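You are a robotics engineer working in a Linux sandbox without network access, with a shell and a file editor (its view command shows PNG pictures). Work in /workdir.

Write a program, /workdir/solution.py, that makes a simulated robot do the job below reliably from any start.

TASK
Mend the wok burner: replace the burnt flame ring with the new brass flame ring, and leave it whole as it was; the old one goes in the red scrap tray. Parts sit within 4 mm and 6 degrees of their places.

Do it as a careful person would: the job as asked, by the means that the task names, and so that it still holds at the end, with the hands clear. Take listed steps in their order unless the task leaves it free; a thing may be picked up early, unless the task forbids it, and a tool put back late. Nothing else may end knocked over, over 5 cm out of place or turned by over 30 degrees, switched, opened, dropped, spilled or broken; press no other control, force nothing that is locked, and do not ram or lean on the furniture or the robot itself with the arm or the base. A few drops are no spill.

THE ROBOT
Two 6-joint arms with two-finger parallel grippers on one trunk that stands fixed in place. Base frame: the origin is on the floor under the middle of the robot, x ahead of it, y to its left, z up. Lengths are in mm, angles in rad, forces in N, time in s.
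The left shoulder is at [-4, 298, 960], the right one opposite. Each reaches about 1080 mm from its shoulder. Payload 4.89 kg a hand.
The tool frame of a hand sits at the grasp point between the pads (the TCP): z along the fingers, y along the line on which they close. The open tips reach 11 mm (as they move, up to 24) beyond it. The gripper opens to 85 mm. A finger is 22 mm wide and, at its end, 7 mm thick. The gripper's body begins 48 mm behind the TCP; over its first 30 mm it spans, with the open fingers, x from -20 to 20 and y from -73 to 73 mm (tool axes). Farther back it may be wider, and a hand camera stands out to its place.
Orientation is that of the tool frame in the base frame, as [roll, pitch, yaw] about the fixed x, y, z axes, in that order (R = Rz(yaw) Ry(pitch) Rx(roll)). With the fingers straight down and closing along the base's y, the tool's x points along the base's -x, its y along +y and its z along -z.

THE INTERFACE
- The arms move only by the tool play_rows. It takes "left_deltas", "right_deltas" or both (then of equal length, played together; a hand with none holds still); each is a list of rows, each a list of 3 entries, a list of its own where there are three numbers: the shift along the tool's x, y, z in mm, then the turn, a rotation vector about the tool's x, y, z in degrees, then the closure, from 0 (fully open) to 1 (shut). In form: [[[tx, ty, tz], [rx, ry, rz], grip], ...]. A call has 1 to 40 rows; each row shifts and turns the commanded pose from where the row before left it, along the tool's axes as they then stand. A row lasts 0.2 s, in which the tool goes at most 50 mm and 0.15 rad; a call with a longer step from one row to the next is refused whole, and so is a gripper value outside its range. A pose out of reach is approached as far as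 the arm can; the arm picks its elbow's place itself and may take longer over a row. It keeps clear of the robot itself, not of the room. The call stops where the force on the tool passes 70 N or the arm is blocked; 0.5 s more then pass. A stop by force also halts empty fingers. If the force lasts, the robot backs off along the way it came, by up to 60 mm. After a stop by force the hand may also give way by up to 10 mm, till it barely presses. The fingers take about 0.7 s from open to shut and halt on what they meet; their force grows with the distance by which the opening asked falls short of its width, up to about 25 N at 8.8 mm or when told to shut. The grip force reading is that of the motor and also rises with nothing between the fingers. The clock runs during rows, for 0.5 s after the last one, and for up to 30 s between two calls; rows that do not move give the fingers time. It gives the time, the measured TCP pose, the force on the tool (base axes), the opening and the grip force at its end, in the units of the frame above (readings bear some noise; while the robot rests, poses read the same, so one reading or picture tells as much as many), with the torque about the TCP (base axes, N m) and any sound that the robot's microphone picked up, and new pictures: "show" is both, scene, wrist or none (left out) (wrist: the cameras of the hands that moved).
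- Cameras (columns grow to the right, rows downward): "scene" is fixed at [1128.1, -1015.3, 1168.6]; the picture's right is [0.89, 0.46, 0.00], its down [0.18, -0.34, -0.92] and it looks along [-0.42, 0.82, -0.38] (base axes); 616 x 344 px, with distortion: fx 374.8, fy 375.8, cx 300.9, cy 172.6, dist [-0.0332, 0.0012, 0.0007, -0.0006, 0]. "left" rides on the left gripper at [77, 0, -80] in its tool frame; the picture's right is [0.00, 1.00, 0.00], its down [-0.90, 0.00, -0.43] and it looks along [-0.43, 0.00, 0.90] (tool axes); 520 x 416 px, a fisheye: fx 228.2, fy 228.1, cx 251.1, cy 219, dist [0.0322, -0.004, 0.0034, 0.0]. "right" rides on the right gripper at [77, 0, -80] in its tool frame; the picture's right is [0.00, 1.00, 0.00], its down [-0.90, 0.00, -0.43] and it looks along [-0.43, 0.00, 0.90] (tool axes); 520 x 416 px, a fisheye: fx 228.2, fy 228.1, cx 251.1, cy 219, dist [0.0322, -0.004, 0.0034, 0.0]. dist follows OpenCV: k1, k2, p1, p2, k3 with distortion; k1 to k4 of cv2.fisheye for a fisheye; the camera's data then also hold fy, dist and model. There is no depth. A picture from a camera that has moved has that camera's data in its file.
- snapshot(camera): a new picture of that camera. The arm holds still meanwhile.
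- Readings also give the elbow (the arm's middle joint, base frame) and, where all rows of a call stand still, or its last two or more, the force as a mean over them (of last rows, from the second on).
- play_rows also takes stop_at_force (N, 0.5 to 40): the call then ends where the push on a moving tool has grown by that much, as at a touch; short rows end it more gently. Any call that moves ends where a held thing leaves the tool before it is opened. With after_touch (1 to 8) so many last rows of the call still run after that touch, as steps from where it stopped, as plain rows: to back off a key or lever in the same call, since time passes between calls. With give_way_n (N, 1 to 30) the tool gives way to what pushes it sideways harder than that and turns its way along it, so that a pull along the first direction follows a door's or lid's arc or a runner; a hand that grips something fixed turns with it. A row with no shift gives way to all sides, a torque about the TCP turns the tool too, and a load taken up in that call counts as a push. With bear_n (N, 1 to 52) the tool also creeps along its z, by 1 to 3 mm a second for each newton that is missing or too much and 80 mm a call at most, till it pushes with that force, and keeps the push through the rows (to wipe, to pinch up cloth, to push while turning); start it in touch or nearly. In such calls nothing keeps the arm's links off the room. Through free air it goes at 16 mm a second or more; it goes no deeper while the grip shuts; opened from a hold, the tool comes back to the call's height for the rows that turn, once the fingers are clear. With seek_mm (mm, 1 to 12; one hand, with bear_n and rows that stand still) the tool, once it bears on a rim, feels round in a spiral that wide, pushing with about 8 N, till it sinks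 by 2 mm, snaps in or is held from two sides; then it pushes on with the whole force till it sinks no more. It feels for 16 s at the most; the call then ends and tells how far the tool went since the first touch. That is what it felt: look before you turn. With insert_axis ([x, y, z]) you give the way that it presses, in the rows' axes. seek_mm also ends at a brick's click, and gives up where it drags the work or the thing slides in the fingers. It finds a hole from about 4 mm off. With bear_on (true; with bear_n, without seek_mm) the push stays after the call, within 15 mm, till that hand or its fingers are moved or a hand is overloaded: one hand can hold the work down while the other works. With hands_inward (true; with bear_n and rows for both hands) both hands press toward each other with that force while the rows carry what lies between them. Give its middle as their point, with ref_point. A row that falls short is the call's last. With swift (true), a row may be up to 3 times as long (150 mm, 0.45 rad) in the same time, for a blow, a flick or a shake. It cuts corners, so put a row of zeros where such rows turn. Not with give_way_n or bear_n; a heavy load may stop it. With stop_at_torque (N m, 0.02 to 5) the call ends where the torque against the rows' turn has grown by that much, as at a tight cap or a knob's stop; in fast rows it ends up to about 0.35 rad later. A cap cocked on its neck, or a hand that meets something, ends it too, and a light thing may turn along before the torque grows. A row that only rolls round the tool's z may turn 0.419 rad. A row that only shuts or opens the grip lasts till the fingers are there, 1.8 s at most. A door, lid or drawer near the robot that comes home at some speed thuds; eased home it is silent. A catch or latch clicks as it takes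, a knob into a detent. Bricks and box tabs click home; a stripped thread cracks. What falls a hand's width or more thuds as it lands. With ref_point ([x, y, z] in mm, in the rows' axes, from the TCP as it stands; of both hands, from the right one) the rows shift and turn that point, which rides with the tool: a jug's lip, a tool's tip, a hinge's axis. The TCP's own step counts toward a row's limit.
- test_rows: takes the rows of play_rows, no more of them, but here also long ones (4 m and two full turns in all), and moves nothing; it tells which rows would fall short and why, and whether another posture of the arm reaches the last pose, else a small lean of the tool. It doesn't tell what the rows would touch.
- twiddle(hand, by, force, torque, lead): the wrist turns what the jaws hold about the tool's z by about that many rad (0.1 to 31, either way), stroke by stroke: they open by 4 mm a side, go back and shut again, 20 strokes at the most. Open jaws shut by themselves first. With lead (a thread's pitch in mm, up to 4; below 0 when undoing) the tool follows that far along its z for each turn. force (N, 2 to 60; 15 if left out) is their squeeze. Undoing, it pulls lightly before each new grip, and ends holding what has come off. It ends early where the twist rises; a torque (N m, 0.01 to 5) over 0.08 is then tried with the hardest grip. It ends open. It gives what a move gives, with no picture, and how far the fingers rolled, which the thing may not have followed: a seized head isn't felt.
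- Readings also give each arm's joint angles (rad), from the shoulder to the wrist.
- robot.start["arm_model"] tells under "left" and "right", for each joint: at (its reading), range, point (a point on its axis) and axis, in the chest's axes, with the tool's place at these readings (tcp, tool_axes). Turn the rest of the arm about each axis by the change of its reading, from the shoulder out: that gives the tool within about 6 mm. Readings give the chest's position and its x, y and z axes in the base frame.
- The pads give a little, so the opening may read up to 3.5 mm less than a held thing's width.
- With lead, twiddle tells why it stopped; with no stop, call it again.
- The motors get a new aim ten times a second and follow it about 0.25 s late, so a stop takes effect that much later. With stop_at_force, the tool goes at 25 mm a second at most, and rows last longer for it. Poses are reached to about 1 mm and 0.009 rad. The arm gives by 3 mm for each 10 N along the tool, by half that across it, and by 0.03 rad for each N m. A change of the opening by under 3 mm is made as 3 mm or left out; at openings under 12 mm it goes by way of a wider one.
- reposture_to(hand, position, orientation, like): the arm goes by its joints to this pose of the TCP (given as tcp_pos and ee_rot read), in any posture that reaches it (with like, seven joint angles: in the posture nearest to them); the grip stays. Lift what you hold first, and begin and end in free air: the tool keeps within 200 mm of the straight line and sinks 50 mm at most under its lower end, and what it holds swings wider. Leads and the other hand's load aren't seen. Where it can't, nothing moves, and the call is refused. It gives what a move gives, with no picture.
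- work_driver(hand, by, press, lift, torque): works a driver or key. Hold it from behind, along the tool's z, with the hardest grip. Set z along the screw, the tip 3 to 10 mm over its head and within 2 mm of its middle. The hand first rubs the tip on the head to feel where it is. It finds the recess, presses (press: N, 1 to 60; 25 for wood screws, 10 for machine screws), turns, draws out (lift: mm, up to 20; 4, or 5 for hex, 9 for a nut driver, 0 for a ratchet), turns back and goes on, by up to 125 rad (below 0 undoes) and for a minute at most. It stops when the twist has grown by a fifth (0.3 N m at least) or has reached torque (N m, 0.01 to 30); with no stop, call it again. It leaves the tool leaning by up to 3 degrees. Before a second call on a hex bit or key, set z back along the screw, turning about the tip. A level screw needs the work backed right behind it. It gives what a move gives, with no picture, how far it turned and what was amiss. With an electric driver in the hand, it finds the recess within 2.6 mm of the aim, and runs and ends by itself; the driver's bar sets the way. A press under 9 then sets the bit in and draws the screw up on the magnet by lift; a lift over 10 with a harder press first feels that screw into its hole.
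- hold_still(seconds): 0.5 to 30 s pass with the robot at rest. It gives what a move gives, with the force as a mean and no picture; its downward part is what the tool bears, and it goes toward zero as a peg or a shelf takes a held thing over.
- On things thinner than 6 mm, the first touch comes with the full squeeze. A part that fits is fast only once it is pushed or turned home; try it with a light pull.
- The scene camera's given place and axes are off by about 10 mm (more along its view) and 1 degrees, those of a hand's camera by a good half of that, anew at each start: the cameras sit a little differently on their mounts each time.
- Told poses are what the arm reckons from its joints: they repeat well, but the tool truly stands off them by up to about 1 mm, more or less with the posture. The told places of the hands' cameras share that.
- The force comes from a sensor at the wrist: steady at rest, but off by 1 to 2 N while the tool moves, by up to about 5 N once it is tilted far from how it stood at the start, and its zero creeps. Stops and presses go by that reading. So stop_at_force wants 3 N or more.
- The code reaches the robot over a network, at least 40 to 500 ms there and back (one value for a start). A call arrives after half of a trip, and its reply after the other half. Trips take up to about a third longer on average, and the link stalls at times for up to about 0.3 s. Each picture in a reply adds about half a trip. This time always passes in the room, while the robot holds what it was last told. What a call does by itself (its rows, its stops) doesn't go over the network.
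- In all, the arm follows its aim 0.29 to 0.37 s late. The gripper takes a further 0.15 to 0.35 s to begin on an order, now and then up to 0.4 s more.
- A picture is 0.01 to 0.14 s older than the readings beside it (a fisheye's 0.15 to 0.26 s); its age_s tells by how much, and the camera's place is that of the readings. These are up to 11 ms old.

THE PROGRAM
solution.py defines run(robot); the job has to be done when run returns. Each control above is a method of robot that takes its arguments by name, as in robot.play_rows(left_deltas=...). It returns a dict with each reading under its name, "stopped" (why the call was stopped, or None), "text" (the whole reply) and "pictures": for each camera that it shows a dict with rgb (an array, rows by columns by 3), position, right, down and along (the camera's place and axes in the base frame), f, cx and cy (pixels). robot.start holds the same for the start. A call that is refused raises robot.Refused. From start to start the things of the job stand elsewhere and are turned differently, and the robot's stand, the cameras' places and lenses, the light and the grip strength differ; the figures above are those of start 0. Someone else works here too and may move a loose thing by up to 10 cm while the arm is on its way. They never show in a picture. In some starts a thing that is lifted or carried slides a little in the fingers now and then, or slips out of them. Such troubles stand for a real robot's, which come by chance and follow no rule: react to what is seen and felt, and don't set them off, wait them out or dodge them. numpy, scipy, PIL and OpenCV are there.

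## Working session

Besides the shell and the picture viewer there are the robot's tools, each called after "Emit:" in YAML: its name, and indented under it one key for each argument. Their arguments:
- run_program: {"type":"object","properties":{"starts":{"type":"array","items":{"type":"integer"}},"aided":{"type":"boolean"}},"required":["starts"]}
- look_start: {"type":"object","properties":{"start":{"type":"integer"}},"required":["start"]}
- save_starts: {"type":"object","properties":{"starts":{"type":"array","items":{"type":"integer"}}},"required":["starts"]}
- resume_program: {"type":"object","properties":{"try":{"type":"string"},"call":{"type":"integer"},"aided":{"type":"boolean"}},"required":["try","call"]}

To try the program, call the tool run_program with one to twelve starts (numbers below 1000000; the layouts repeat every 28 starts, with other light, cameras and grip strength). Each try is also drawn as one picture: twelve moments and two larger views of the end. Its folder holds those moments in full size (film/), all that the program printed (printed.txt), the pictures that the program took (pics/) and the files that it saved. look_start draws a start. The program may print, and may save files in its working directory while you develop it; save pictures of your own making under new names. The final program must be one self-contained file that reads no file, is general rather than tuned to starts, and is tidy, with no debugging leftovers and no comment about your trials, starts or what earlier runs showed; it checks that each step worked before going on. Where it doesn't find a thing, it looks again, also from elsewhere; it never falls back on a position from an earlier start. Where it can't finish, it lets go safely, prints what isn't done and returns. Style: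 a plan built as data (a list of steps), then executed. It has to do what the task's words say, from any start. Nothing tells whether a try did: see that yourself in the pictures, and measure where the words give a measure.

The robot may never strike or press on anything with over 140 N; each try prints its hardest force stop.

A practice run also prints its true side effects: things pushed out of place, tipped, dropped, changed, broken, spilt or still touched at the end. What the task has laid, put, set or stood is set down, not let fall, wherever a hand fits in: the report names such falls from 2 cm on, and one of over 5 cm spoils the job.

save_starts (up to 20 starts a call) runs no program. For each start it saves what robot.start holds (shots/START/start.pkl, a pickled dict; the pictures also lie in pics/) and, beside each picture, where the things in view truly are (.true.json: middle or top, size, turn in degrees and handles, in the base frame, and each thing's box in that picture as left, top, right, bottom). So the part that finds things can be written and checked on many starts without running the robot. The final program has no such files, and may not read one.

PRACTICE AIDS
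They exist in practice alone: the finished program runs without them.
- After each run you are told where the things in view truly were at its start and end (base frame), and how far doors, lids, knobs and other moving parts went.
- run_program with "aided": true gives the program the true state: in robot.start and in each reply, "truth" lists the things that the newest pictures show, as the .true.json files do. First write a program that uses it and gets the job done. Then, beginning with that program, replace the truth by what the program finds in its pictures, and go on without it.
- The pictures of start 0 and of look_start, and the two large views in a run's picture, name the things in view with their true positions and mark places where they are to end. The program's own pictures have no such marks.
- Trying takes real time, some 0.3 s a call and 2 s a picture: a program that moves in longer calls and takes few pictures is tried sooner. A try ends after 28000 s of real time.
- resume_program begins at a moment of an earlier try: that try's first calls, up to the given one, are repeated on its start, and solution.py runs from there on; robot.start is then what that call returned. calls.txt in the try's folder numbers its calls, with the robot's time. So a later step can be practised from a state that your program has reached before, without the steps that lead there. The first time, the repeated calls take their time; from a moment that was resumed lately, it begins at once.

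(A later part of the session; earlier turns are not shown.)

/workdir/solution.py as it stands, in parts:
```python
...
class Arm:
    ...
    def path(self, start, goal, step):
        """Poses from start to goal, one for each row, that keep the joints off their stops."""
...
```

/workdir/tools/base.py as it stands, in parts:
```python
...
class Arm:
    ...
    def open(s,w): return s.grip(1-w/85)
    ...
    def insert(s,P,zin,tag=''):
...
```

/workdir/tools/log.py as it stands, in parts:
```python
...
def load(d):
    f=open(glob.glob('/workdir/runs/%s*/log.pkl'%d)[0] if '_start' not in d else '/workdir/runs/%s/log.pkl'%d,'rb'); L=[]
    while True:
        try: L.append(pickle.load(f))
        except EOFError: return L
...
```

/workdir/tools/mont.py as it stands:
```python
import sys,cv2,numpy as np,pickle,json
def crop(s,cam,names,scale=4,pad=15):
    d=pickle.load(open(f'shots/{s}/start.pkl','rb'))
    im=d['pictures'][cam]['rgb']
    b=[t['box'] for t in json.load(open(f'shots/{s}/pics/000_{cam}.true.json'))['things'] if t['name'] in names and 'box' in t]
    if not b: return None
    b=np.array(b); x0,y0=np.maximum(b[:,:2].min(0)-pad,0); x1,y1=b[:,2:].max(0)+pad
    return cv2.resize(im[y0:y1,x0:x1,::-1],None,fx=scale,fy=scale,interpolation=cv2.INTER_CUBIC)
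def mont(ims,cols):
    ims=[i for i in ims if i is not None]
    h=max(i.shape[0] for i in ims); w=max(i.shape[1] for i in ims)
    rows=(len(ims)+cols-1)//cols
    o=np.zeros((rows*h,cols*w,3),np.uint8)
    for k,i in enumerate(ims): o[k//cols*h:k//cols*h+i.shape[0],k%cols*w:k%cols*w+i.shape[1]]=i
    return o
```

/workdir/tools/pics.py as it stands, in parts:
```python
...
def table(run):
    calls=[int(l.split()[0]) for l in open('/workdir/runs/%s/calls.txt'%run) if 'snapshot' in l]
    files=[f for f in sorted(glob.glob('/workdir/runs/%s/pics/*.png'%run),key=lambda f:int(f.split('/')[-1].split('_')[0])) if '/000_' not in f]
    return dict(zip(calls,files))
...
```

View /workdir/runs/041_start76/film.png

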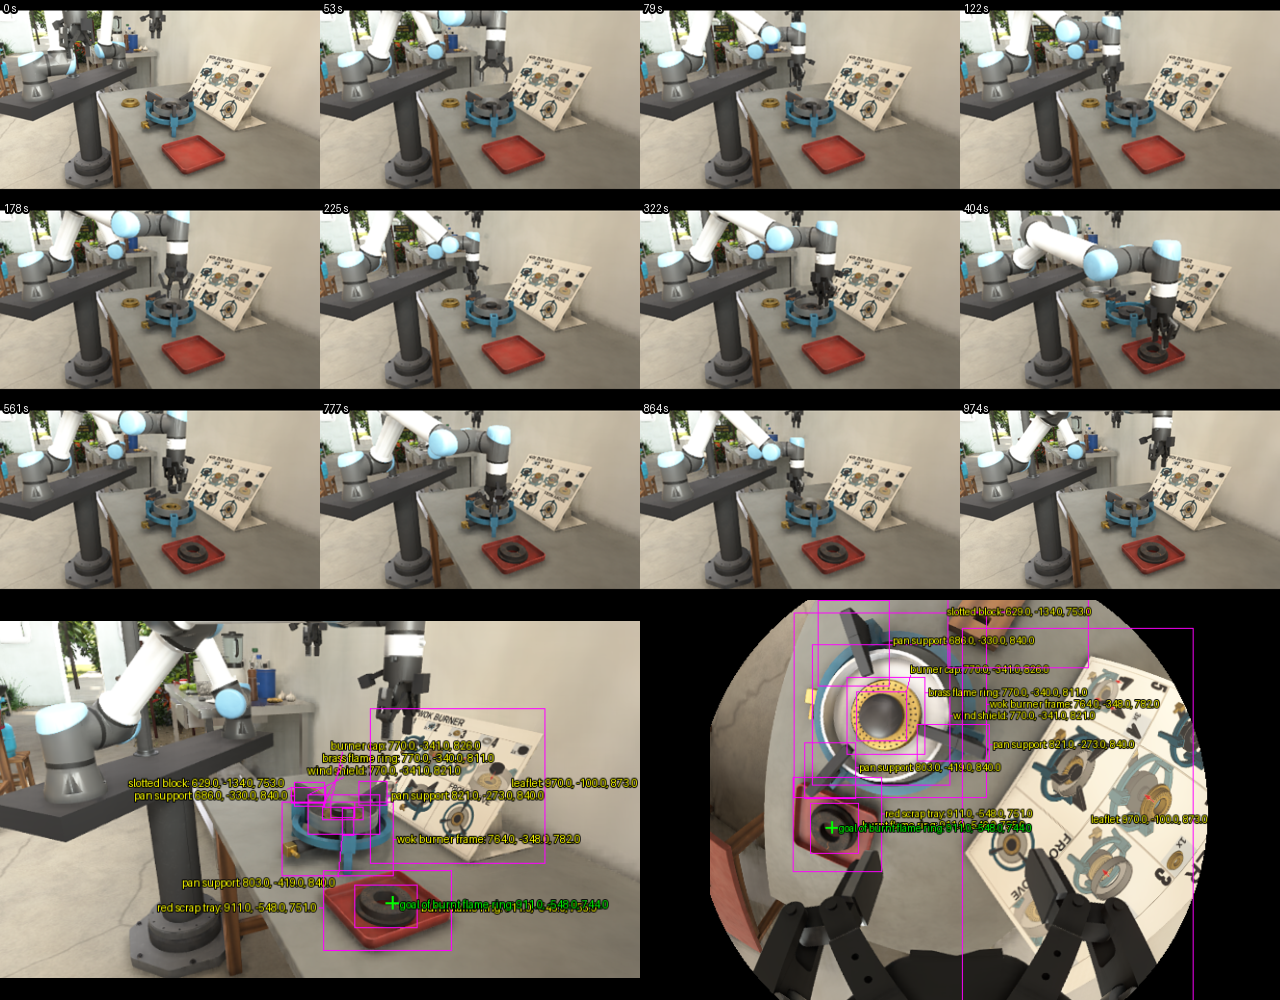

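```bash
cd /workdir && ls runs/041_start76 runs/041_start76/film | head -30; grep -n -i "thud\|left the tool" runs/041_start*/calls.txt | cut -c1-220
```

```text
runs/041_start76:
calls.txt
film
film.png
pics
printed.txt
solution.py

runs/041_start76/film:
00_0s.png
01_53s.png
02_79s.png
03_122s.png
04_178s.png
05_225s.png
06_322s.png
07_404s.png
08_561s.png
09_777s.png
10_864s.png
11_974s.png
```

Emit:
run_program:
  starts: [78,79,80,56,57,58,59,60]

```text
start 78: the program ran to its end; ended at 616 s after 308 calls; force stops 0; side effects: none; picture: runs/042_start78/film.png
truly, at the start (base frame, mm): wok burner frame middle [783.0, 354.0, 782.0], turned -3.0 degrees; wind shield middle [783.0, 363.0, 821.0], turned -3.0 degrees; brass flame ring middle [539.0, 244.0, 751.0], turned -67.0 degrees; burner cap middle [783.0, 363.0, 826.0], turned -3.0 degrees; pan support middle [788.0, 447.0, 840.0], turned 87.0 degrees; pan support middle [708.0, 325.0, 840.0], turned -153.0 degrees; pan support middle [854.0, 316.0, 840.0], turned -33.0 degrees; burnt flame ring middle [783.0, 363.0, 811.0], turned -3.0 degrees; red scrap tray top [1024.0, 334.0, 744.0], turned -20.0 degrees; slotted block middle [490.0, 400.0, 753.0], turned 0.0 degrees; leaflet middle [675.0, 657.0, 873.0], turned -8.0 degrees
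truly, at the end (base frame, mm): wok burner frame middle [783.0, 354.0, 782.0], turned -3.0 degrees; wind shield middle [783.0, 362.0, 821.0], turned -2.0 degrees; brass flame ring middle [784.0, 362.0, 811.0], turned -71.0 degrees; burner cap middle [783.0, 363.0, 826.0], turned -4.0 degrees; pan support middle [788.0, 446.0, 840.0], turned 87.0 degrees; pan support middle [707.0, 324.0, 840.0], turned -153.0 degrees; pan support middle [854.0, 316.0, 840.0], turned -34.0 degrees; burnt flame ring middle [1028.0, 334.0, 755.0], turned -3.0 degrees; red scrap tray top [1024.0, 334.0, 744.0], turned -20.0 degrees; leaflet middle [675.0, 657.0, 873.0], turned -8.0 degrees; red scrap tray middle [1024.0, 334.0, 751.0], turned -20.0 degrees; slotted block middle [491.0, 400.0, 753.0], turned 0.0 degrees

start 79: the program ran to its end; ended at 634 s after 308 calls; force stops 0; side effects: none; picture: runs/042_start79/film.png
truly, at the start (base frame, mm): wok burner frame middle [789.0, -345.0, 782.0], turned -31.0 degrees; wind shield middle [793.0, -337.0, 821.0], turned -31.0 degrees; brass flame ring middle [504.0, -237.0, 751.0], turned 73.0 degrees; burner cap middle [793.0, -337.0, 826.0], turned -31.0 degrees; pan support middle [837.0, -265.0, 840.0], turned 59.0 degrees; pan support middle [709.0, -336.0, 840.0], turned 179.0 degrees; pan support middle [835.0, -411.0, 840.0], turned -61.0 degrees; burnt flame ring middle [793.0, -337.0, 811.0], turned -31.0 degrees; red scrap tray top [993.0, -520.0, 744.0], turned -32.0 degrees; slotted block middle [629.0, -134.0, 753.0], turned -45.0 degrees
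truly, at the end (base frame, mm): wok burner frame middle [789.0, -345.0, 782.0], turned -31.0 degrees; wind shield middle [793.0, -337.0, 821.0], turned -31.0 degrees; brass flame ring middle [793.0, -338.0, 811.0], turned 73.0 degrees; burner cap middle [794.0, -338.0, 826.0], turned -31.0 degrees; pan support middle [837.0, -264.0, 840.0], turned 59.0 degrees; pan support middle [709.0, -336.0, 840.0], turned 179.0 degrees; pan support middle [835.0, -412.0, 840.0], turned -61.0 degrees; burnt flame ring middle [994.0, -519.0, 755.0], turned -33.0 degrees; red scrap tray top [993.0, -520.0, 744.0], turned -32.0 degrees; leaflet middle [1093.0, -176.0, 873.0], turned -45.0 degrees; red scrap tray middle [993.0, -520.0, 751.0], turned -32.0 degrees; slotted block middle [629.0, -134.0, 753.0], turned -45.0 degrees

start 80: the program ran to its end; ended at 615 s after 302 calls; force stops 0; side effects: none; picture: runs/042_start80/film.png
truly, at the start (base frame, mm): wok burner frame middle [752.0, -379.0, 782.0], turned -52.0 degrees; wind shield middle [759.0, -374.0, 821.0], turned -52.0 degrees; brass flame ring middle [545.0, -265.0, 751.0], turned 177.0 degrees; burner cap middle [759.0, -374.0, 826.0], turned -52.0 degrees; pan support middle [825.0, -321.0, 840.0], turned 38.0 degrees; pan support middle [680.0, -342.0, 840.0], turned 158.0 degrees; pan support middle [771.0, -457.0, 840.0], turned -82.0 degrees; burnt flame ring middle [759.0, -374.0, 811.0], turned -52.0 degrees; red scrap tray top [943.0, -570.0, 744.0], turned -15.0 degrees; slotted block middle [629.0, -134.0, 753.0], turned -45.0 degrees
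truly, at the end (base frame, mm): wok burner frame middle [752.0, -379.0, 782.0], turned -52.0 degrees; wind shield middle [758.0, -373.0, 821.0], turned -52.0 degrees; brass flame ring middle [760.0, -373.0, 811.0], turned 171.0 degrees; burner cap middle [759.0, -373.0, 826.0], turned -52.0 degrees; pan support middle [826.0, -321.0, 840.0], turned 38.0 degrees; pan support middle [680.0, -342.0, 840.0], turned 159.0 degrees; pan support middle [772.0, -457.0, 840.0], turned -82.0 degrees; burnt flame ring middle [943.0, -569.0, 755.0], turned -44.0 degrees; red scrap tray top [943.0, -570.0, 744.0], turned -15.0 degrees; leaflet middle [1070.0, -211.0, 873.0], turned -33.0 degrees; red scrap tray middle [943.0, -570.0, 751.0], turned -15.0 degrees; slotted block middle [629.0, -135.0, 753.0], turned -45.0 degrees

start 56: the program ran to its end; ended at 653 s after 311 calls; force stops 0; side effects: none; picture: runs/042_start56/film.png
truly, at the start (base frame, mm): wok burner frame middle [836.0, -240.0, 782.0], turned -60.0 degrees; wind shield middle [844.0, -236.0, 821.0], turned -60.0 degrees; brass flame ring middle [568.0, -92.0, 751.0], turned 34.0 degrees; burner cap middle [844.0, -236.0, 826.0], turned -60.0 degrees; pan support middle [917.0, -194.0, 840.0], turned 30.0 degrees; pan support middle [771.0, -193.0, 840.0], turned 150.0 degrees; pan support middle [843.0, -321.0, 840.0], turned -90.0 degrees; burnt flame ring middle [844.0, -236.0, 811.0], turned -60.0 degrees; red scrap tray top [1030.0, -440.0, 744.0], turned -41.0 degrees; slotted block middle [700.0, 7.0, 753.0], turned -45.0 degrees
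truly, at the end (base frame, mm): wok burner frame middle [836.0, -240.0, 782.0], turned -60.0 degrees; wind shield middle [845.0, -236.0, 821.0], turned -62.0 degrees; brass flame ring middle [845.0, -236.0, 811.0], turned 34.0 degrees; burner cap middle [844.0, -236.0, 826.0], turned -60.0 degrees; pan support middle [917.0, -194.0, 840.0], turned 29.0 degrees; pan support middle [771.0, -193.0, 840.0], turned 150.0 degrees; pan support middle [843.0, -321.0, 840.0], turned -90.0 degrees; burnt flame ring middle [1030.0, -439.0, 755.0], turned -57.0 degrees; red scrap tray top [1030.0, -440.0, 744.0], turned -41.0 degrees; leaflet middle [989.0, 83.0, 873.0], turned -51.0 degrees; red scrap tray middle [1030.0, -440.0, 751.0], turned -41.0 degrees; slotted block middle [700.0, 7.0, 753.0], turned -45.0 degrees

start 57: the program ran to its end; ended at 651 s after 309 calls; force stops 0; side effects: none; picture: runs/042_start57/film.png
truly, at the start (base frame, mm): wok burner frame middle [801.0, 315.0, 782.0], turned 13.0 degrees; wind shield middle [799.0, 324.0, 821.0], turned 13.0 degrees; brass flame ring middle [530.0, 220.0, 751.0], turned 142.0 degrees; burner cap middle [799.0, 324.0, 826.0], turned 13.0 degrees; pan support middle [780.0, 406.0, 840.0], turned 103.0 degrees; pan support middle [738.0, 266.0, 840.0], turned -137.0 degrees; pan support middle [880.0, 299.0, 840.0], turned -17.0 degrees; burnt flame ring middle [799.0, 324.0, 811.0], turned 13.0 degrees; red scrap tray top [1102.0, 272.0, 744.0], turned -38.0 degrees; slotted block middle [540.0, 400.0, 753.0], turned 0.0 degrees; leaflet middle [794.0, 655.0, 873.0], turned -14.0 degrees
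truly, at the end (base frame, mm): wok burner frame middle [801.0, 315.0, 782.0], turned 13.0 degrees; wind shield middle [799.0, 324.0, 821.0], turned 14.0 degrees; brass flame ring middle [800.0, 324.0, 811.0], turned 141.0 degrees; burner cap middle [800.0, 323.0, 826.0], turned 12.0 degrees; pan support middle [781.0, 407.0, 840.0], turned 103.0 degrees; pan support middle [737.0, 265.0, 840.0], turned -137.0 degrees; pan support middle [881.0, 299.0, 840.0], turned -17.0 degrees; burnt flame ring middle [1095.0, 279.0, 755.0], turned 6.0 degrees; red scrap tray top [1102.0, 272.0, 744.0], turned -38.0 degrees; leaflet middle [794.0, 655.0, 873.0], turned -14.0 degrees; slotted block middle [540.0, 400.0, 753.0], turned 0.0 degrees; red scrap tray middle [1102.0, 272.0, 751.0], turned -38.0 degrees

start 58: the program ran to its end; ended at 695 s after 304 calls; force stops 0; side effects: none; picture: runs/042_start58/film.png
truly, at the start (base frame, mm): wok burner frame middle [858.0, -230.0, 782.0], turned -34.0 degrees; wind shield middle [863.0, -223.0, 821.0], turned -34.0 degrees; brass flame ring middle [617.0, -133.0, 751.0], turned 160.0 degrees; burner cap middle [863.0, -223.0, 826.0], turned -34.0 degrees; pan support middle [911.0, -153.0, 840.0], turned 56.0 degrees; pan support middle [779.0, -216.0, 840.0], turned 176.0 degrees; pan support middle [900.0, -299.0, 840.0], turned -64.0 degrees; burnt flame ring middle [863.0, -223.0, 811.0], turned -34.0 degrees; red scrap tray top [1041.0, -444.0, 744.0], turned -26.0 degrees; slotted block middle [700.0, 7.0, 753.0], turned -45.0 degrees
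truly, at the end (base frame, mm): wok burner frame middle [858.0, -230.0, 782.0], turned -34.0 degrees; wind shield middle [864.0, -223.0, 821.0], turned -32.0 degrees; brass flame ring middle [864.0, -223.0, 811.0], turned 156.0 degrees; burner cap middle [864.0, -223.0, 826.0], turned -35.0 degrees; pan support middle [911.0, -153.0, 840.0], turned 56.0 degrees; pan support middle [779.0, -217.0, 840.0], turned 176.0 degrees; pan support middle [900.0, -299.0, 840.0], turned -64.0 degrees; burnt flame ring middle [1042.0, -444.0, 755.0], turned -41.0 degrees; red scrap tray top [1041.0, -444.0, 744.0], turned -26.0 degrees; leaflet middle [1089.0, 5.0, 873.0], turned -51.0 degrees; slotted block middle [700.0, 7.0, 753.0], turned -45.0 degrees; red scrap tray middle [1041.0, -444.0, 751.0], turned -26.0 degrees

start 59: the program ran to its end; ended at 704 s after 321 calls; force stops 0; side effects: none; picture: runs/042_start59/film.png
truly, at the start (base frame, mm): wok burner frame middle [801.0, 243.0, 782.0], turned 13.0 degrees; wind shield middle [799.0, 251.0, 821.0], turned 13.0 degrees; brass flame ring middle [506.0, 175.0, 751.0], turned -119.0 degrees; burner cap middle [799.0, 251.0, 826.0], turned 13.0 degrees; pan support middle [781.0, 334.0, 840.0], turned 103.0 degrees; pan support middle [737.0, 194.0, 840.0], turned -137.0 degrees; pan support middle [880.0, 226.0, 840.0], turned -17.0 degrees; burnt flame ring middle [799.0, 251.0, 811.0], turned 13.0 degrees; red scrap tray top [1100.0, 293.0, 744.0], turned -10.0 degrees; slotted block middle [540.0, 350.0, 753.0], turned 0.0 degrees; leaflet middle [787.0, 591.0, 873.0], turned 16.0 degrees
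truly, at the end (base frame, mm): wok burner frame middle [801.0, 243.0, 782.0], turned 13.0 degrees; wind shield middle [799.0, 251.0, 821.0], turned 13.0 degrees; brass flame ring middle [799.0, 251.0, 811.0], turned -121.0 degrees; burner cap middle [799.0, 251.0, 826.0], turned 11.0 degrees; pan support middle [781.0, 334.0, 840.0], turned 103.0 degrees; pan support middle [737.0, 193.0, 840.0], turned -137.0 degrees; pan support middle [880.0, 226.0, 840.0], turned -17.0 degrees; burnt flame ring middle [1103.0, 265.0, 755.0], turned 21.0 degrees; leaflet middle [787.0, 591.0, 873.0], turned 16.0 degrees; slotted block middle [540.0, 350.0, 753.0], turned 0.0 degrees; red scrap tray middle [1100.0, 293.0, 751.0], turned -10.0 degrees
Trying again, as the burnt flame ring has slipped.

start 60: the program ran to its end; ended at 671 s after 305 calls; force stops 0; side effects: none; picture: runs/042_start60/film.png
truly, at the start (base frame, mm): wok burner frame middle [812.0, 325.0, 782.0], turned 11.0 degrees; wind shield middle [810.0, 334.0, 821.0], turned 11.0 degrees; brass flame ring middle [555.0, 260.0, 751.0], turned 22.0 degrees; burner cap middle [810.0, 334.0, 826.0], turned 11.0 degrees; pan support middle [793.0, 416.0, 840.0], turned 101.0 degrees; pan support middle [746.0, 278.0, 840.0], turned -139.0 degrees; pan support middle [890.0, 307.0, 840.0], turned -19.0 degrees; burnt flame ring middle [810.0, 334.0, 811.0], turned 11.0 degrees; red scrap tray top [1098.0, 266.0, 744.0], turned -24.0 degrees; slotted block middle [540.0, 400.0, 753.0], turned 0.0 degrees
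truly, at the end (base frame, mm): wok burner frame middle [811.0, 325.0, 782.0], turned 11.0 degrees; wind shield middle [810.0, 334.0, 821.0], turned 13.0 degrees; brass flame ring middle [810.0, 334.0, 811.0], turned 18.0 degrees; burner cap middle [810.0, 334.0, 826.0], turned 12.0 degrees; pan support middle [793.0, 416.0, 840.0], turned 102.0 degrees; pan support middle [747.0, 278.0, 840.0], turned -138.0 degrees; pan support middle [891.0, 307.0, 840.0], turned -19.0 degrees; burnt flame ring middle [1093.0, 269.0, 755.0], turned 0.0 degrees; red scrap tray top [1098.0, 266.0, 744.0], turned -24.0 degrees; leaflet middle [919.0, 617.0, 873.0], turned 0.0 degrees; slotted block middle [540.0, 400.0, 753.0], turned 0.0 degrees; red scrap tray middle [1098.0, 266.0, 751.0], turned -24.0 degrees
```

```bash
cd /workdir && cat runs/042_start59/printed.txt; sed -n '140,185p' runs/042_start59/calls.txt | cut -c1-200; ls runs/042_start59/pics | sed -n '40,75p' | tr '\n' ' '; cat tools/pics.py
```

```text
Trying again, as the burnt flame ring has slipped.
140 319.2 s play_rows
141 320.2 s play_rows
142 322.5 s play_rows
143 325.8 s play_rows
144 326.1 s snapshot
145 328.9 s play_rows
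146 329.2 s snapshot
147 331.8 s play_rows
148 332.1 s snapshot
149 334.6 s play_rows
150 334.8 s snapshot
151 339.3 s play_rows
152 339.6 s snapshot
153 341.8 s play_rows
154 342.1 s snapshot
155 346.1 s play_rows
156 346.4 s snapshot
157 348.9 s play_rows
158 349.2 s snapshot
159 357.3 s play_rows
160 360.2 s play_rows
161 361.4 s play_rows
162 361.7 s snapshot
163 363.7 s play_rows
164 366.0 s play_rows
165 367.3 s play_rows
166 369.4 s play_rows
167 371.6 s play_rows
168 376.1 s play_rows
169 376.3 s snapshot
170 378.8 s play_rows
171 380.3 s play_rows
172 381.5 s play_rows
173 381.8 s snapshot
174 384.0 s play_rows
175 386.1 s play_rows
176 387.3 s play_rows
177 388.8 s play_rows
178 391.9 s play_rows
179 393.4 s play_rows
180 395.5 s play_rows
181 395.7 s snapshot
182 402.2 s play_rows
183 405.1 s play_rows
184 406.4 s play_rows
185 406.6 s snapshot
097_left.png 101_left.json 101_left.png 110_left.json 110_left.png 112_left.json 112_left.png 123_left.json 123_left.png 125_left.json 125_left.png 132_left.json 132_left.png 136_left.json 136_left.png 147_left.json 147_left.png 149_left.json 149_left.png 155_left.json 155_left.png 158_left.json 158_left.png 168_left.json 168_left.png 173_left.json 173_left.png 175_left.json 175_left.png 178_left.json 178_left.png 180_left.json 180_left.png 182_left.json 182_left.png 184_left.json import sys,glob,cv2,numpy as np
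sys.path.insert(0,'/workdir/tools')
from mont import mont
def table(run):
    calls=[int(l.split()[0]) for l in open('/workdir/runs/%s/calls.txt'%run) if 'snapshot' in l]
    files=[f for f in sorted(glob.glob('/workdir/runs/%s/pics/*.png'%run),key=lambda f:int(f.split('/')[-1].split('_')[0])) if '/000_' not in f]
    return dict(zip(calls,files))
if __name__=='__main__':
    T=table(sys.argv[1]); cols=int(sys.argv[2]); sc=float(sys.argv[3]); x0,y0,x1,y1=map(int,sys.argv[4].split(','))
    ims=[]
    for c in map(int,sys.argv[5:]):
        im=cv2.imread(T[c])[y0:y1,x0:x1]; im=cv2.resize((255*(im/255.)**.7).astype(np.uint8),None,fx=sc,fy=sc,interpolation=cv2.INTER_CUBIC)
        cv2.putText(im,str(c),(4,16),0,.6,(0,255,255),2); ims.append(im)
    cv2.imwrite('/workdir/tmp/a.png',mont(ims,cols))
```

View /workdir/runs/042_start59/film.png

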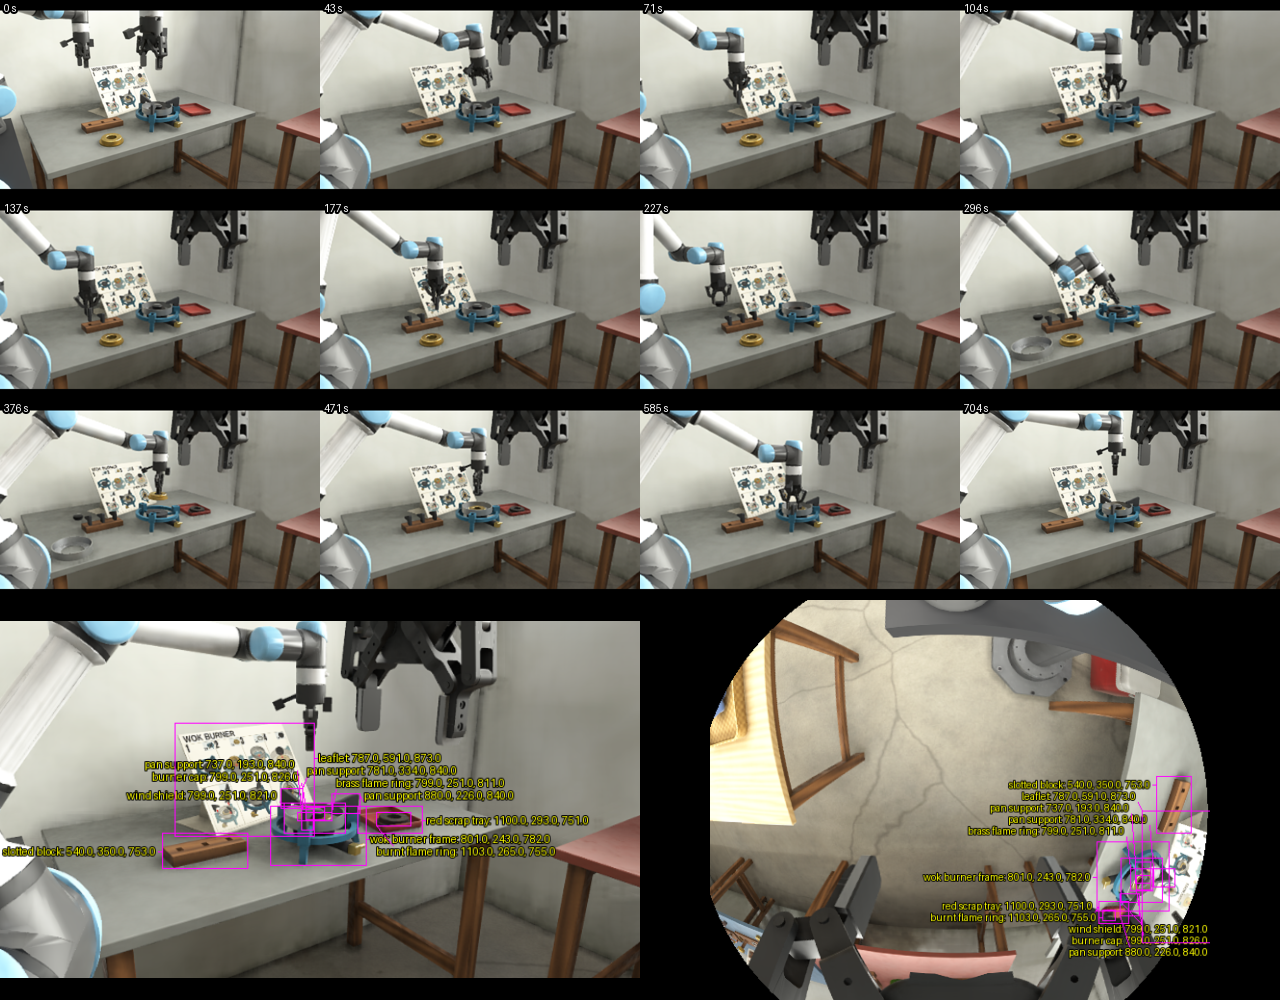

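```bash
cd /workdir && sed -n '126,146p' runs/042_start59/calls.txt | tr '\n' ';'; echo; python - <<'E'
import sys; sys.path.insert(0,'tools')
from pics import table
import json
T=table('042_start59')
for c in sorted(T):
    if 125<c<160:
        j=json.load(open(T[c][:-3]+'json')); print(c,T[c].split('/')[-1],[round(x) for x in j['position']])
E
python tools/pics.py 042_start59 3 0.8 0,0,520,416 $(grep snapshot runs/042_start59/calls.txt | awk '$1>125 && $1<149 {print $1}' | head -6); sed -n '/^class Place/,/^class Fitter/p' solution.py | head -90
```

```text
126 282.0 s play_rows;127 284.0 s play_rows;128 284.3 s snapshot;129 296.4 s play_rows;130 296.7 s snapshot;131 299.2 s play_rows;132 301.7 s play_rows;133 303.0 s play_rows;134 304.6 s play_rows;135 306.9 s play_rows;136 311.1 s play_rows;137 314.2 s play_rows;138 315.5 s play_rows;139 315.8 s snapshot;140 319.2 s play_rows;141 320.2 s play_rows;142 322.5 s play_rows;143 325.8 s play_rows;144 326.1 s snapshot;145 328.9 s play_rows;146 329.2 s snapshot;
128 155_left.png [264, 257, 897]
130 158_left.png [684, 290, 901]
139 168_left.png [987, 329, 874]
144 173_left.png [933, 402, 943]
146 175_left.png [894, 307, 1000]
148 178_left.png [922, 233, 1020]
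150 180_left.png [906, 205, 943]
152 182_left.png [921, 148, 948]
154 184_left.png [944, 144, 885]
156 186_left.png [974, 363, 931]
158 188_left.png [987, 374, 858]
class Place:
    """Poses for a part, best first, in the frame of the thing that takes it (or else the base's).

    depth is how far the part sinks into a fitting place; any_yaw lets it stand turned any way.
    """

    name: str
    on: Thing
    poses: list
    depth: float = 0.0
    any_yaw: bool = False

    def in_base(self, pose):
        return pose if self.on is None else self.on.pose @ pose

    def holds(self, part):
        slack = 3.5 if self.depth else 15.0
        return any(part.shape.alike(self.in_base(pose), part.pose, slack, 0.09)
                   for pose in self.poses)


@dataclass
class Step:
    """Bring a part to a place; without one, set it aside on the table.

    needs lists steps whose results have to hold before the part is moved.
    With look_first, the part should be there already, and is moved only if it is not.
    """

    part: Thing
    place: Place = None
    needs: tuple = ()
    look_first: bool = False

    def is_done(self):
        if self.place:
            return self.place.holds(self.part)
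        return self.part.parent is None and tilt(self.part.pose) < 0.1

    def __str__(self):
        verb = 'see' if self.look_first else 'put'
        return f'{verb} the {self.part.name} {self.place.name if self.place else "aside"}'


# ---------------------------------------------------------------- the work table

class Bench:
    """What is known of the table, and how to look at it and move over it."""

    FOUND = 0.45

    def __init__(self, robot):
        self.robot = robot
        self.arms = [Arm(robot, side) for side in ('left', 'right')]
        self.arm = None
        self.hand = Thing('hand', None, np.eye(4))
        self.load = self.grasp = self.gripped = self.lost = None
        self.trust = 0  # how many more setbacks the load's hold may meet before it is taken anew
        self.frame = Thing('burner frame', FRAME)
        self.burnt_ring = Thing('burnt flame ring', BURNT_RING, RING_SEAT, self.frame)
        self.shield = Thing('wind shield', SHIELD, SHIELD_SEAT, self.frame)
        self.cap = Thing('burner cap', CAP, CAP_SEAT, self.frame)
        self.supports = [Thing(f'pan support {k + 1}', SUPPORT, socket, self.frame)
                         for k, socket in enumerate(SOCKETS)]
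        self.block = Thing('slotted block', BLOCK)
        self.brass_ring = Thing('brass flame ring', BRASS_RING)
        self.tray = Thing('scrap tray', TRAY)
        self.leaflet = Thing('leaflet', LEAFLET)
        self.table = Thing('table', TABLE_TOP)
        self.things = [self.frame, self.burnt_ring, self.shield, self.cap, *self.supports,
                       self.block, self.brass_ring, self.tray, self.leaflet]

    @property
    def scene(self):
        """The things whose places are known."""
        return [thing for thing in self.things if thing.root.local is not None]

    def on_table(self, point, margin=0.0):
        if self.table.local is None:
            return True
        local = carry(inverse(self.table.pose), point)
        return bool(np.all(abs(local[:2]) < TABLE_TOP.high[:2] - margin))

    # -- moving

    def reaches(self, tool, spare=0.0):
        """Whether the arm gets there from above, and stays well off the wall behind the table."""
        if self.table.local is not None:
            tcp, wrist = carry(inverse(self.table.pose) @ tool, [(0, 0, 0), (0, 0, -242)])
            if max(tcp[1] + 115, wrist[1] + 170) > TABLE_TOP.high[1] - spare:
```

View /workdir/tmp/a.png

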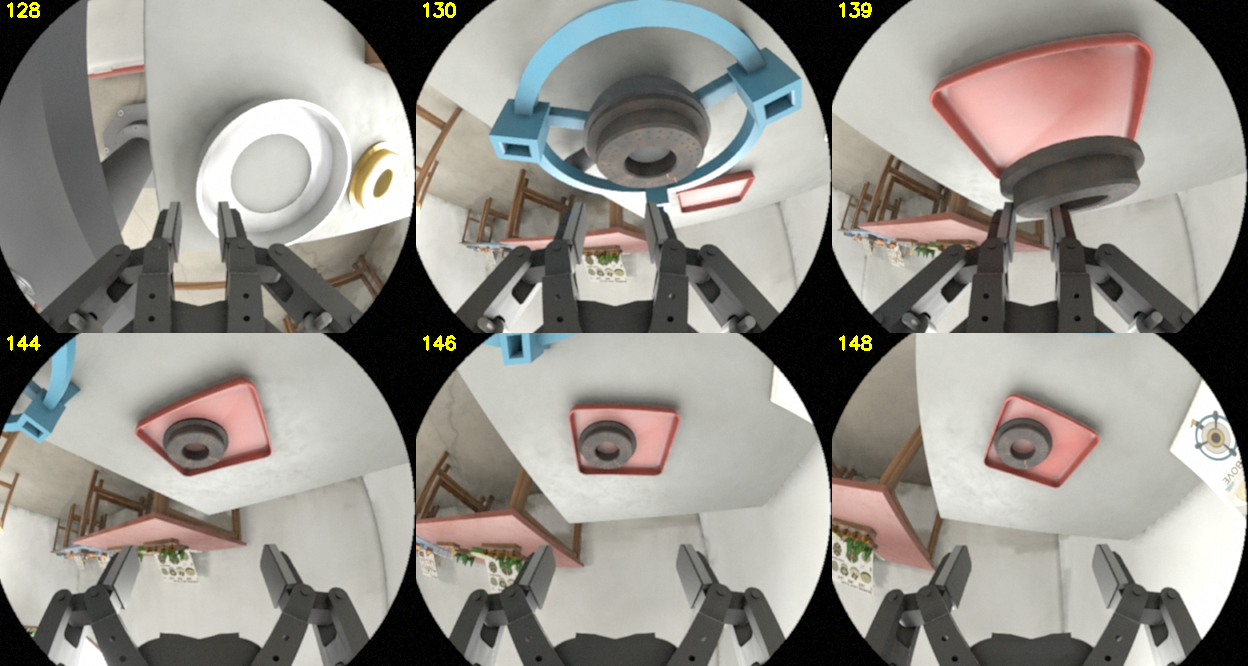

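Emit:
run_program:
  starts: [61,62,63,64,65,66,67,68]

```text
start 61: the program ran to its end; ended at 743 s after 305 calls; force stops 0; side effects: none; picture: runs/043_start61/film.png
truly, at the start (base frame, mm): wok burner frame middle [759.0, -362.0, 782.0], turned -35.0 degrees; wind shield middle [764.0, -354.0, 821.0], turned -35.0 degrees; brass flame ring middle [490.0, -271.0, 751.0], turned 133.0 degrees; burner cap middle [764.0, -354.0, 826.0], turned -35.0 degrees; pan support middle [812.0, -285.0, 840.0], turned 55.0 degrees; pan support middle [680.0, -347.0, 840.0], turned 175.0 degrees; pan support middle [801.0, -431.0, 840.0], turned -65.0 degrees; burnt flame ring middle [764.0, -354.0, 811.0], turned -35.0 degrees; red scrap tray top [963.0, -601.0, 744.0], turned -42.0 degrees; slotted block middle [629.0, -134.0, 753.0], turned -45.0 degrees
truly, at the end (base frame, mm): wok burner frame middle [759.0, -362.0, 782.0], turned -35.0 degrees; wind shield middle [765.0, -355.0, 821.0], turned -35.0 degrees; brass flame ring middle [764.0, -354.0, 811.0], turned 128.0 degrees; burner cap middle [765.0, -354.0, 826.0], turned -35.0 degrees; pan support middle [813.0, -284.0, 840.0], turned 55.0 degrees; pan support middle [680.0, -347.0, 840.0], turned 175.0 degrees; pan support middle [801.0, -431.0, 840.0], turned -65.0 degrees; burnt flame ring middle [964.0, -601.0, 755.0], turned -27.0 degrees; red scrap tray top [963.0, -601.0, 744.0], turned -42.0 degrees; leaflet middle [1055.0, -216.0, 873.0], turned -57.0 degrees; slotted block middle [629.0, -134.0, 753.0], turned -45.0 degrees; red scrap tray middle [963.0, -601.0, 751.0], turned -42.0 degrees

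start 62: the program ran to its end; ended at 635 s after 303 calls; force stops 0; side effects: none; picture: runs/043_start62/film.png
truly, at the start (base frame, mm): wok burner frame middle [784.0, -340.0, 782.0], turned -47.0 degrees; wind shield middle [790.0, -334.0, 821.0], turned -47.0 degrees; brass flame ring middle [506.0, -227.0, 751.0], turned 176.0 degrees; burner cap middle [790.0, -334.0, 826.0], turned -47.0 degrees; pan support middle [852.0, -277.0, 840.0], turned 43.0 degrees; pan support middle [709.0, -309.0, 840.0], turned 163.0 degrees; pan support middle [809.0, -417.0, 840.0], turned -77.0 degrees; burnt flame ring middle [790.0, -334.0, 811.0], turned -47.0 degrees; red scrap tray top [968.0, -530.0, 744.0], turned -13.0 degrees; slotted block middle [629.0, -134.0, 753.0], turned -45.0 degrees
truly, at the end (base frame, mm): wok burner frame middle [784.0, -340.0, 782.0], turned -47.0 degrees; wind shield middle [790.0, -334.0, 821.0], turned -47.0 degrees; brass flame ring middle [790.0, -334.0, 811.0], turned 176.0 degrees; burner cap middle [790.0, -334.0, 826.0], turned -51.0 degrees; pan support middle [852.0, -277.0, 840.0], turned 43.0 degrees; pan support middle [709.0, -310.0, 840.0], turned 163.0 degrees; pan support middle [810.0, -417.0, 840.0], turned -77.0 degrees; burnt flame ring middle [968.0, -529.0, 755.0], turned -44.0 degrees; red scrap tray top [968.0, -530.0, 744.0], turned -13.0 degrees; leaflet middle [1026.0, -187.0, 873.0], turned -51.0 degrees; red scrap tray middle [968.0, -530.0, 751.0], turned -13.0 degrees; slotted block middle [629.0, -134.0, 753.0], turned -45.0 degrees

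start 63: the program ran to its end; ended at 872 s after 360 calls; force stops 0; side effects: none; picture: runs/043_start63/film.png
truly, at the start (base frame, mm): wok burner frame middle [767.0, -361.0, 782.0], turned -54.0 degrees; wind shield middle [774.0, -356.0, 821.0], turned -54.0 degrees; brass flame ring middle [498.0, -254.0, 751.0], turned 85.0 degrees; burner cap middle [774.0, -356.0, 826.0], turned -54.0 degrees; pan support middle [842.0, -305.0, 840.0], turned 36.0 degrees; pan support middle [697.0, -322.0, 840.0], turned 156.0 degrees; pan support middle [784.0, -440.0, 840.0], turned -84.0 degrees; burnt flame ring middle [774.0, -356.0, 811.0], turned -54.0 degrees; red scrap tray top [904.0, -606.0, 744.0], turned -29.0 degrees; slotted block middle [629.0, -134.0, 753.0], turned -45.0 degrees
truly, at the end (base frame, mm): wok burner frame middle [767.0, -361.0, 782.0], turned -54.0 degrees; wind shield middle [774.0, -356.0, 821.0], turned -56.0 degrees; brass flame ring middle [774.0, -356.0, 811.0], turned 92.0 degrees; burner cap middle [773.0, -356.0, 826.0], turned -53.0 degrees; pan support middle [842.0, -305.0, 840.0], turned 36.0 degrees; pan support middle [696.0, -322.0, 840.0], turned 157.0 degrees; pan support middle [784.0, -440.0, 840.0], turned -84.0 degrees; burnt flame ring middle [904.0, -605.0, 755.0], turned -60.0 degrees; red scrap tray top [904.0, -606.0, 744.0], turned -29.0 degrees; leaflet middle [979.0, -151.0, 873.0], turned -45.0 degrees; red scrap tray middle [904.0, -606.0, 751.0], turned -29.0 degrees; slotted block middle [629.0, -134.0, 753.0], turned -45.0 degrees
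Trying again, as the pan support 2 has touched too soon.
Trying again, as the pan support 2 has touched too soon.
Trying again, as something is in the way.

start 64: the program ran to its end; ended at 948 s after 384 calls; force stops 0; side effects: none; picture: runs/043_start64/film.png
truly, at the start (base frame, mm): wok burner frame middle [763.0, -334.0, 782.0], turned -40.0 degrees; wind shield middle [769.0, -328.0, 821.0], turned -40.0 degrees; brass flame ring middle [497.0, -233.0, 751.0], turned -127.0 degrees; burner cap middle [769.0, -328.0, 826.0], turned -40.0 degrees; pan support middle [824.0, -263.0, 840.0], turned 50.0 degrees; pan support middle [686.0, -312.0, 840.0], turned 170.0 degrees; pan support middle [797.0, -407.0, 840.0], turned -70.0 degrees; burnt flame ring middle [769.0, -328.0, 811.0], turned -40.0 degrees; red scrap tray top [939.0, -514.0, 744.0], turned -55.0 degrees; slotted block middle [629.0, -134.0, 753.0], turned -45.0 degrees
truly, at the end (base frame, mm): wok burner frame middle [763.0, -334.0, 782.0], turned -40.0 degrees; wind shield middle [770.0, -327.0, 821.0], turned -40.0 degrees; brass flame ring middle [769.0, -328.0, 811.0], turned -123.0 degrees; burner cap middle [769.0, -328.0, 826.0], turned -75.0 degrees; pan support middle [824.0, -263.0, 840.0], turned 50.0 degrees; pan support middle [686.0, -313.0, 840.0], turned 170.0 degrees; pan support middle [798.0, -408.0, 840.0], turned -71.0 degrees; burnt flame ring middle [940.0, -513.0, 755.0], turned -40.0 degrees; red scrap tray top [939.0, -514.0, 744.0], turned -55.0 degrees; leaflet middle [1108.0, -220.0, 873.0], turned -46.0 degrees; red scrap tray middle [939.0, -514.0, 751.0], turned -55.0 degrees; slotted block middle [629.0, -134.0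, 753.0], turned -45.0 degrees
Trying again, as the burner cap has slipped.
Trying again, as the burner cap has slipped.

start 65: the program ran to its end; ended at 613 s after 309 calls; force stops 0; side effects: none; picture: runs/043_start65/film.png
truly, at the start (base frame, mm): wok burner frame middle [788.0, -339.0, 782.0], turned -48.0 degrees; wind shield middle [795.0, -333.0, 821.0], turned -48.0 degrees; brass flame ring middle [521.0, -254.0, 751.0], turned -133.0 degrees; burner cap middle [795.0, -333.0, 826.0], turned -48.0 degrees; pan support middle [857.0, -276.0, 840.0], turned 42.0 degrees; pan support middle [714.0, -306.0, 840.0], turned 162.0 degrees; pan support middle [812.0, -415.0, 840.0], turned -78.0 degrees; burnt flame ring middle [795.0, -333.0, 811.0], turned -48.0 degrees; red scrap tray top [889.0, -600.0, 744.0], turned -80.0 degrees; slotted block middle [629.0, -134.0, 753.0], turned -45.0 degrees
truly, at the end (base frame, mm): wok burner frame middle [788.0, -339.0, 782.0], turned -48.0 degrees; wind shield middle [794.0, -331.0, 821.0], turned -49.0 degrees; brass flame ring middle [794.0, -332.0, 811.0], turned -136.0 degrees; burner cap middle [794.0, -333.0, 826.0], turned -48.0 degrees; pan support middle [857.0, -276.0, 840.0], turned 42.0 degrees; pan support middle [714.0, -307.0, 840.0], turned 162.0 degrees; pan support middle [813.0, -416.0, 840.0], turned -78.0 degrees; burnt flame ring middle [888.0, -600.0, 755.0], turned -50.0 degrees; red scrap tray top [889.0, -600.0, 744.0], turned -80.0 degrees; leaflet middle [1038.0, -180.0, 873.0], turned -51.0 degrees; red scrap tray middle [889.0, -600.0, 751.0], turned -80.0 degrees; slotted block middle [629.0, -134.0, 753.0], turned -45.0 degrees

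start 66: the program ran to its end; ended at 820 s after 355 calls; force stops 0; side effects: none; picture: runs/043_start66/film.png
truly, at the start (base frame, mm): wok burner frame middle [848.0, -232.0, 782.0], turned -59.0 degrees; wind shield middle [856.0, -227.0, 821.0], turned -59.0 degrees; brass flame ring middle [593.0, -84.0, 751.0], turned 169.0 degrees; burner cap middle [856.0, -227.0, 826.0], turned -59.0 degrees; pan support middle [928.0, -184.0, 840.0], turned 31.0 degrees; pan support middle [782.0, -186.0, 840.0], turned 151.0 degrees; pan support middle [857.0, -312.0, 840.0], turned -89.0 degrees; burnt flame ring middle [856.0, -227.0, 811.0], turned -59.0 degrees; red scrap tray top [1001.0, -483.0, 744.0], turned -34.0 degrees; slotted block middle [700.0, 7.0, 753.0], turned -45.0 degrees
truly, at the end (base frame, mm): wok burner frame middle [848.0, -232.0, 782.0], turned -59.0 degrees; wind shield middle [856.0, -226.0, 821.0], turned -58.0 degrees; brass flame ring middle [856.0, -227.0, 811.0], turned 169.0 degrees; burner cap middle [856.0, -227.0, 826.0], turned -59.0 degrees; pan support middle [929.0, -184.0, 840.0], turned 31.0 degrees; pan support middle [782.0, -186.0, 840.0], turned 151.0 degrees; pan support middle [857.0, -312.0, 840.0], turned -89.0 degrees; burnt flame ring middle [999.0, -480.0, 755.0], turned -63.0 degrees; red scrap tray top [1001.0, -483.0, 744.0], turned -34.0 degrees; leaflet middle [1122.0, -38.0, 873.0], turned -39.0 degrees; red scrap tray middle [1001.0, -483.0, 751.0], turned -34.0 degrees; slotted block middle [700.0, 7.0, 753.0], turned -45.0 degrees
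Trying again, as the pan support 1 has slipped.

start 67: the program ran to its end; ended at 614 s after 304 calls; force stops 0; side effects: none; picture: runs/043_start67/film.png
truly, at the start (base frame, mm): wok burner frame middle [800.0, 250.0, 782.0], turned -7.0 degrees; wind shield middle [801.0, 259.0, 821.0], turned -7.0 degrees; brass flame ring middle [580.0, 178.0, 751.0], turned 30.0 degrees; burner cap middle [801.0, 259.0, 826.0], turned -7.0 degrees; pan support middle [811.0, 342.0, 840.0], turned 83.0 degrees; pan support middle [723.0, 225.0, 840.0], turned -157.0 degrees; pan support middle [869.0, 208.0, 840.0], turned -37.0 degrees; burnt flame ring middle [801.0, 259.0, 811.0], turned -7.0 degrees; red scrap tray top [1047.0, 198.0, 744.0], turned 6.0 degrees; slotted block middle [540.0, 350.0, 753.0], turned 0.0 degrees
truly, at the end (base frame, mm): wok burner frame middle [800.0, 250.0, 782.0], turned -7.0 degrees; wind shield middle [801.0, 259.0, 821.0], turned -5.0 degrees; brass flame ring middle [800.0, 260.0, 811.0], turned 23.0 degrees; burner cap middle [801.0, 259.0, 826.0], turned -7.0 degrees; pan support middle [811.0, 343.0, 840.0], turned 83.0 degrees; pan support middle [723.0, 225.0, 840.0], turned -156.0 degrees; pan support middle [869.0, 208.0, 840.0], turned -37.0 degrees; burnt flame ring middle [1047.0, 198.0, 755.0], turned -8.0 degrees; red scrap tray top [1047.0, 198.0, 744.0], turned 6.0 degrees; leaflet middle [926.0, 553.0, 873.0], turned 10.0 degrees; red scrap tray middle [1047.0, 198.0, 751.0], turned 6.0 degrees; slotted block middle [540.0, 350.0, 753.0], turned 0.0 degrees

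start 68: the program ran to its end; ended at 626 s after 303 calls; force stops 0; side effects: none; picture: runs/043_start68/film.png
truly, at the start (base frame, mm): wok burner frame middle [768.0, -362.0, 782.0], turned -57.0 degrees; wind shield middle [775.0, -358.0, 821.0], turned -57.0 degrees; brass flame ring middle [518.0, -199.0, 751.0], turned 61.0 degrees; burner cap middle [775.0, -358.0, 826.0], turned -57.0 degrees; pan support middle [846.0, -311.0, 840.0], turned 33.0 degrees; pan support middle [700.0, -320.0, 840.0], turned 153.0 degrees; pan support middle [780.0, -442.0, 840.0], turned -87.0 degrees; burnt flame ring middle [775.0, -358.0, 811.0], turned -57.0 degrees; red scrap tray top [1009.0, -562.0, 744.0], turned -57.0 degrees; slotted block middle [629.0, -134.0, 753.0], turned -45.0 degrees
truly, at the end (base frame, mm): wok burner frame middle [768.0, -362.0, 782.0], turned -57.0 degrees; wind shield middle [776.0, -358.0, 821.0], turned -57.0 degrees; brass flame ring middle [776.0, -357.0, 811.0], turned 65.0 degrees; burner cap middle [776.0, -357.0, 826.0], turned -57.0 degrees; pan support middle [847.0, -311.0, 840.0], turned 34.0 degrees; pan support middle [701.0, -320.0, 840.0], turned 154.0 degrees; pan support middle [781.0, -442.0, 840.0], turned -86.0 degrees; burnt flame ring middle [1011.0, -564.0, 755.0], turned -57.0 degrees; red scrap tray top [1009.0, -562.0, 744.0], turned -57.0 degrees; leaflet middle [976.0, -174.0, 873.0], turned -44.0 degrees; red scrap tray middle [1009.0, -562.0, 751.0], turned -57.0 degrees; slotted block middle [629.0, -134.0, 753.0], turned -45.0 degrees
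```

```bash
cd /workdir && python - <<'E'
import sys; sys.path.insert(0,'tools')
from pics import table
import json
T=table('043_start63')
print(' '.join('%d:%s'%(c,','.join(str(round(x)) for x in json.load(open(T[c][:-3]+'json'))['position'])) for c in sorted(T) if c>20))
E
```

```text
26:690,-94,955 30:670,-75,918 38:680,-85,925 42:612,-286,984 51:736,-141,956 55:742,-96,928 61:624,-204,1096 63:733,-142,967 67:727,-114,941 73:629,-201,1096 75:745,-133,978 80:601,-207,1097 84:640,53,962 86:677,82,961 92:694,68,976 94:672,-3,937 96:651,65,948 98:692,70,940 106:737,-141,953 110:716,-121,916 117:725,-131,924 121:792,-534,983 130:642,-48,954 134:622,-32,923 142:632,-41,932 144:821,-297,969 153:752,63,928 155:731,81,890 161:741,71,899 163:881,-344,962 172:536,-116,930 174:515,-98,890 180:524,-108,898 182:798,-276,957 191:946,-544,928 195:924,-523,894 201:936,-531,902 205:530,-178,896 212:808,-288,988 216:785,-271,951 223:796,-280,960 227:526,-106,899 234:891,-354,994 238:867,-338,957 245:879,-345,964 249:743,73,899 256:832,-304,1000 260:811,-289,963 267:822,-297,970 271:636,-39,927 278:779,-531,1013 282:806,-527,982 289:793,-528,990 293:725,-132,924 300:619,-274,1013 304:607,-300,975 311:611,-285,981 315:680,-85,925 322:925,-262,1012 326:906,-241,977 335:914,-252,985 337:842,-646,932 339:841,-552,927 341:728,-413,998 343:748,-345,1010 345:726,-414,1002 347:747,-346,1014 349:731,-493,1016 351:759,-427,1028 353:653,-382,1017 355:669,-314,1027 357:798,-367,1015 359:815,-297,1030
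```

```bash
cd /workdir && python tools/pics.py 043_start63 4 0.75 60,60,460,380 42 51 55 61 63 67 73 75 80 84 86 92
```

```text
(no output)
```

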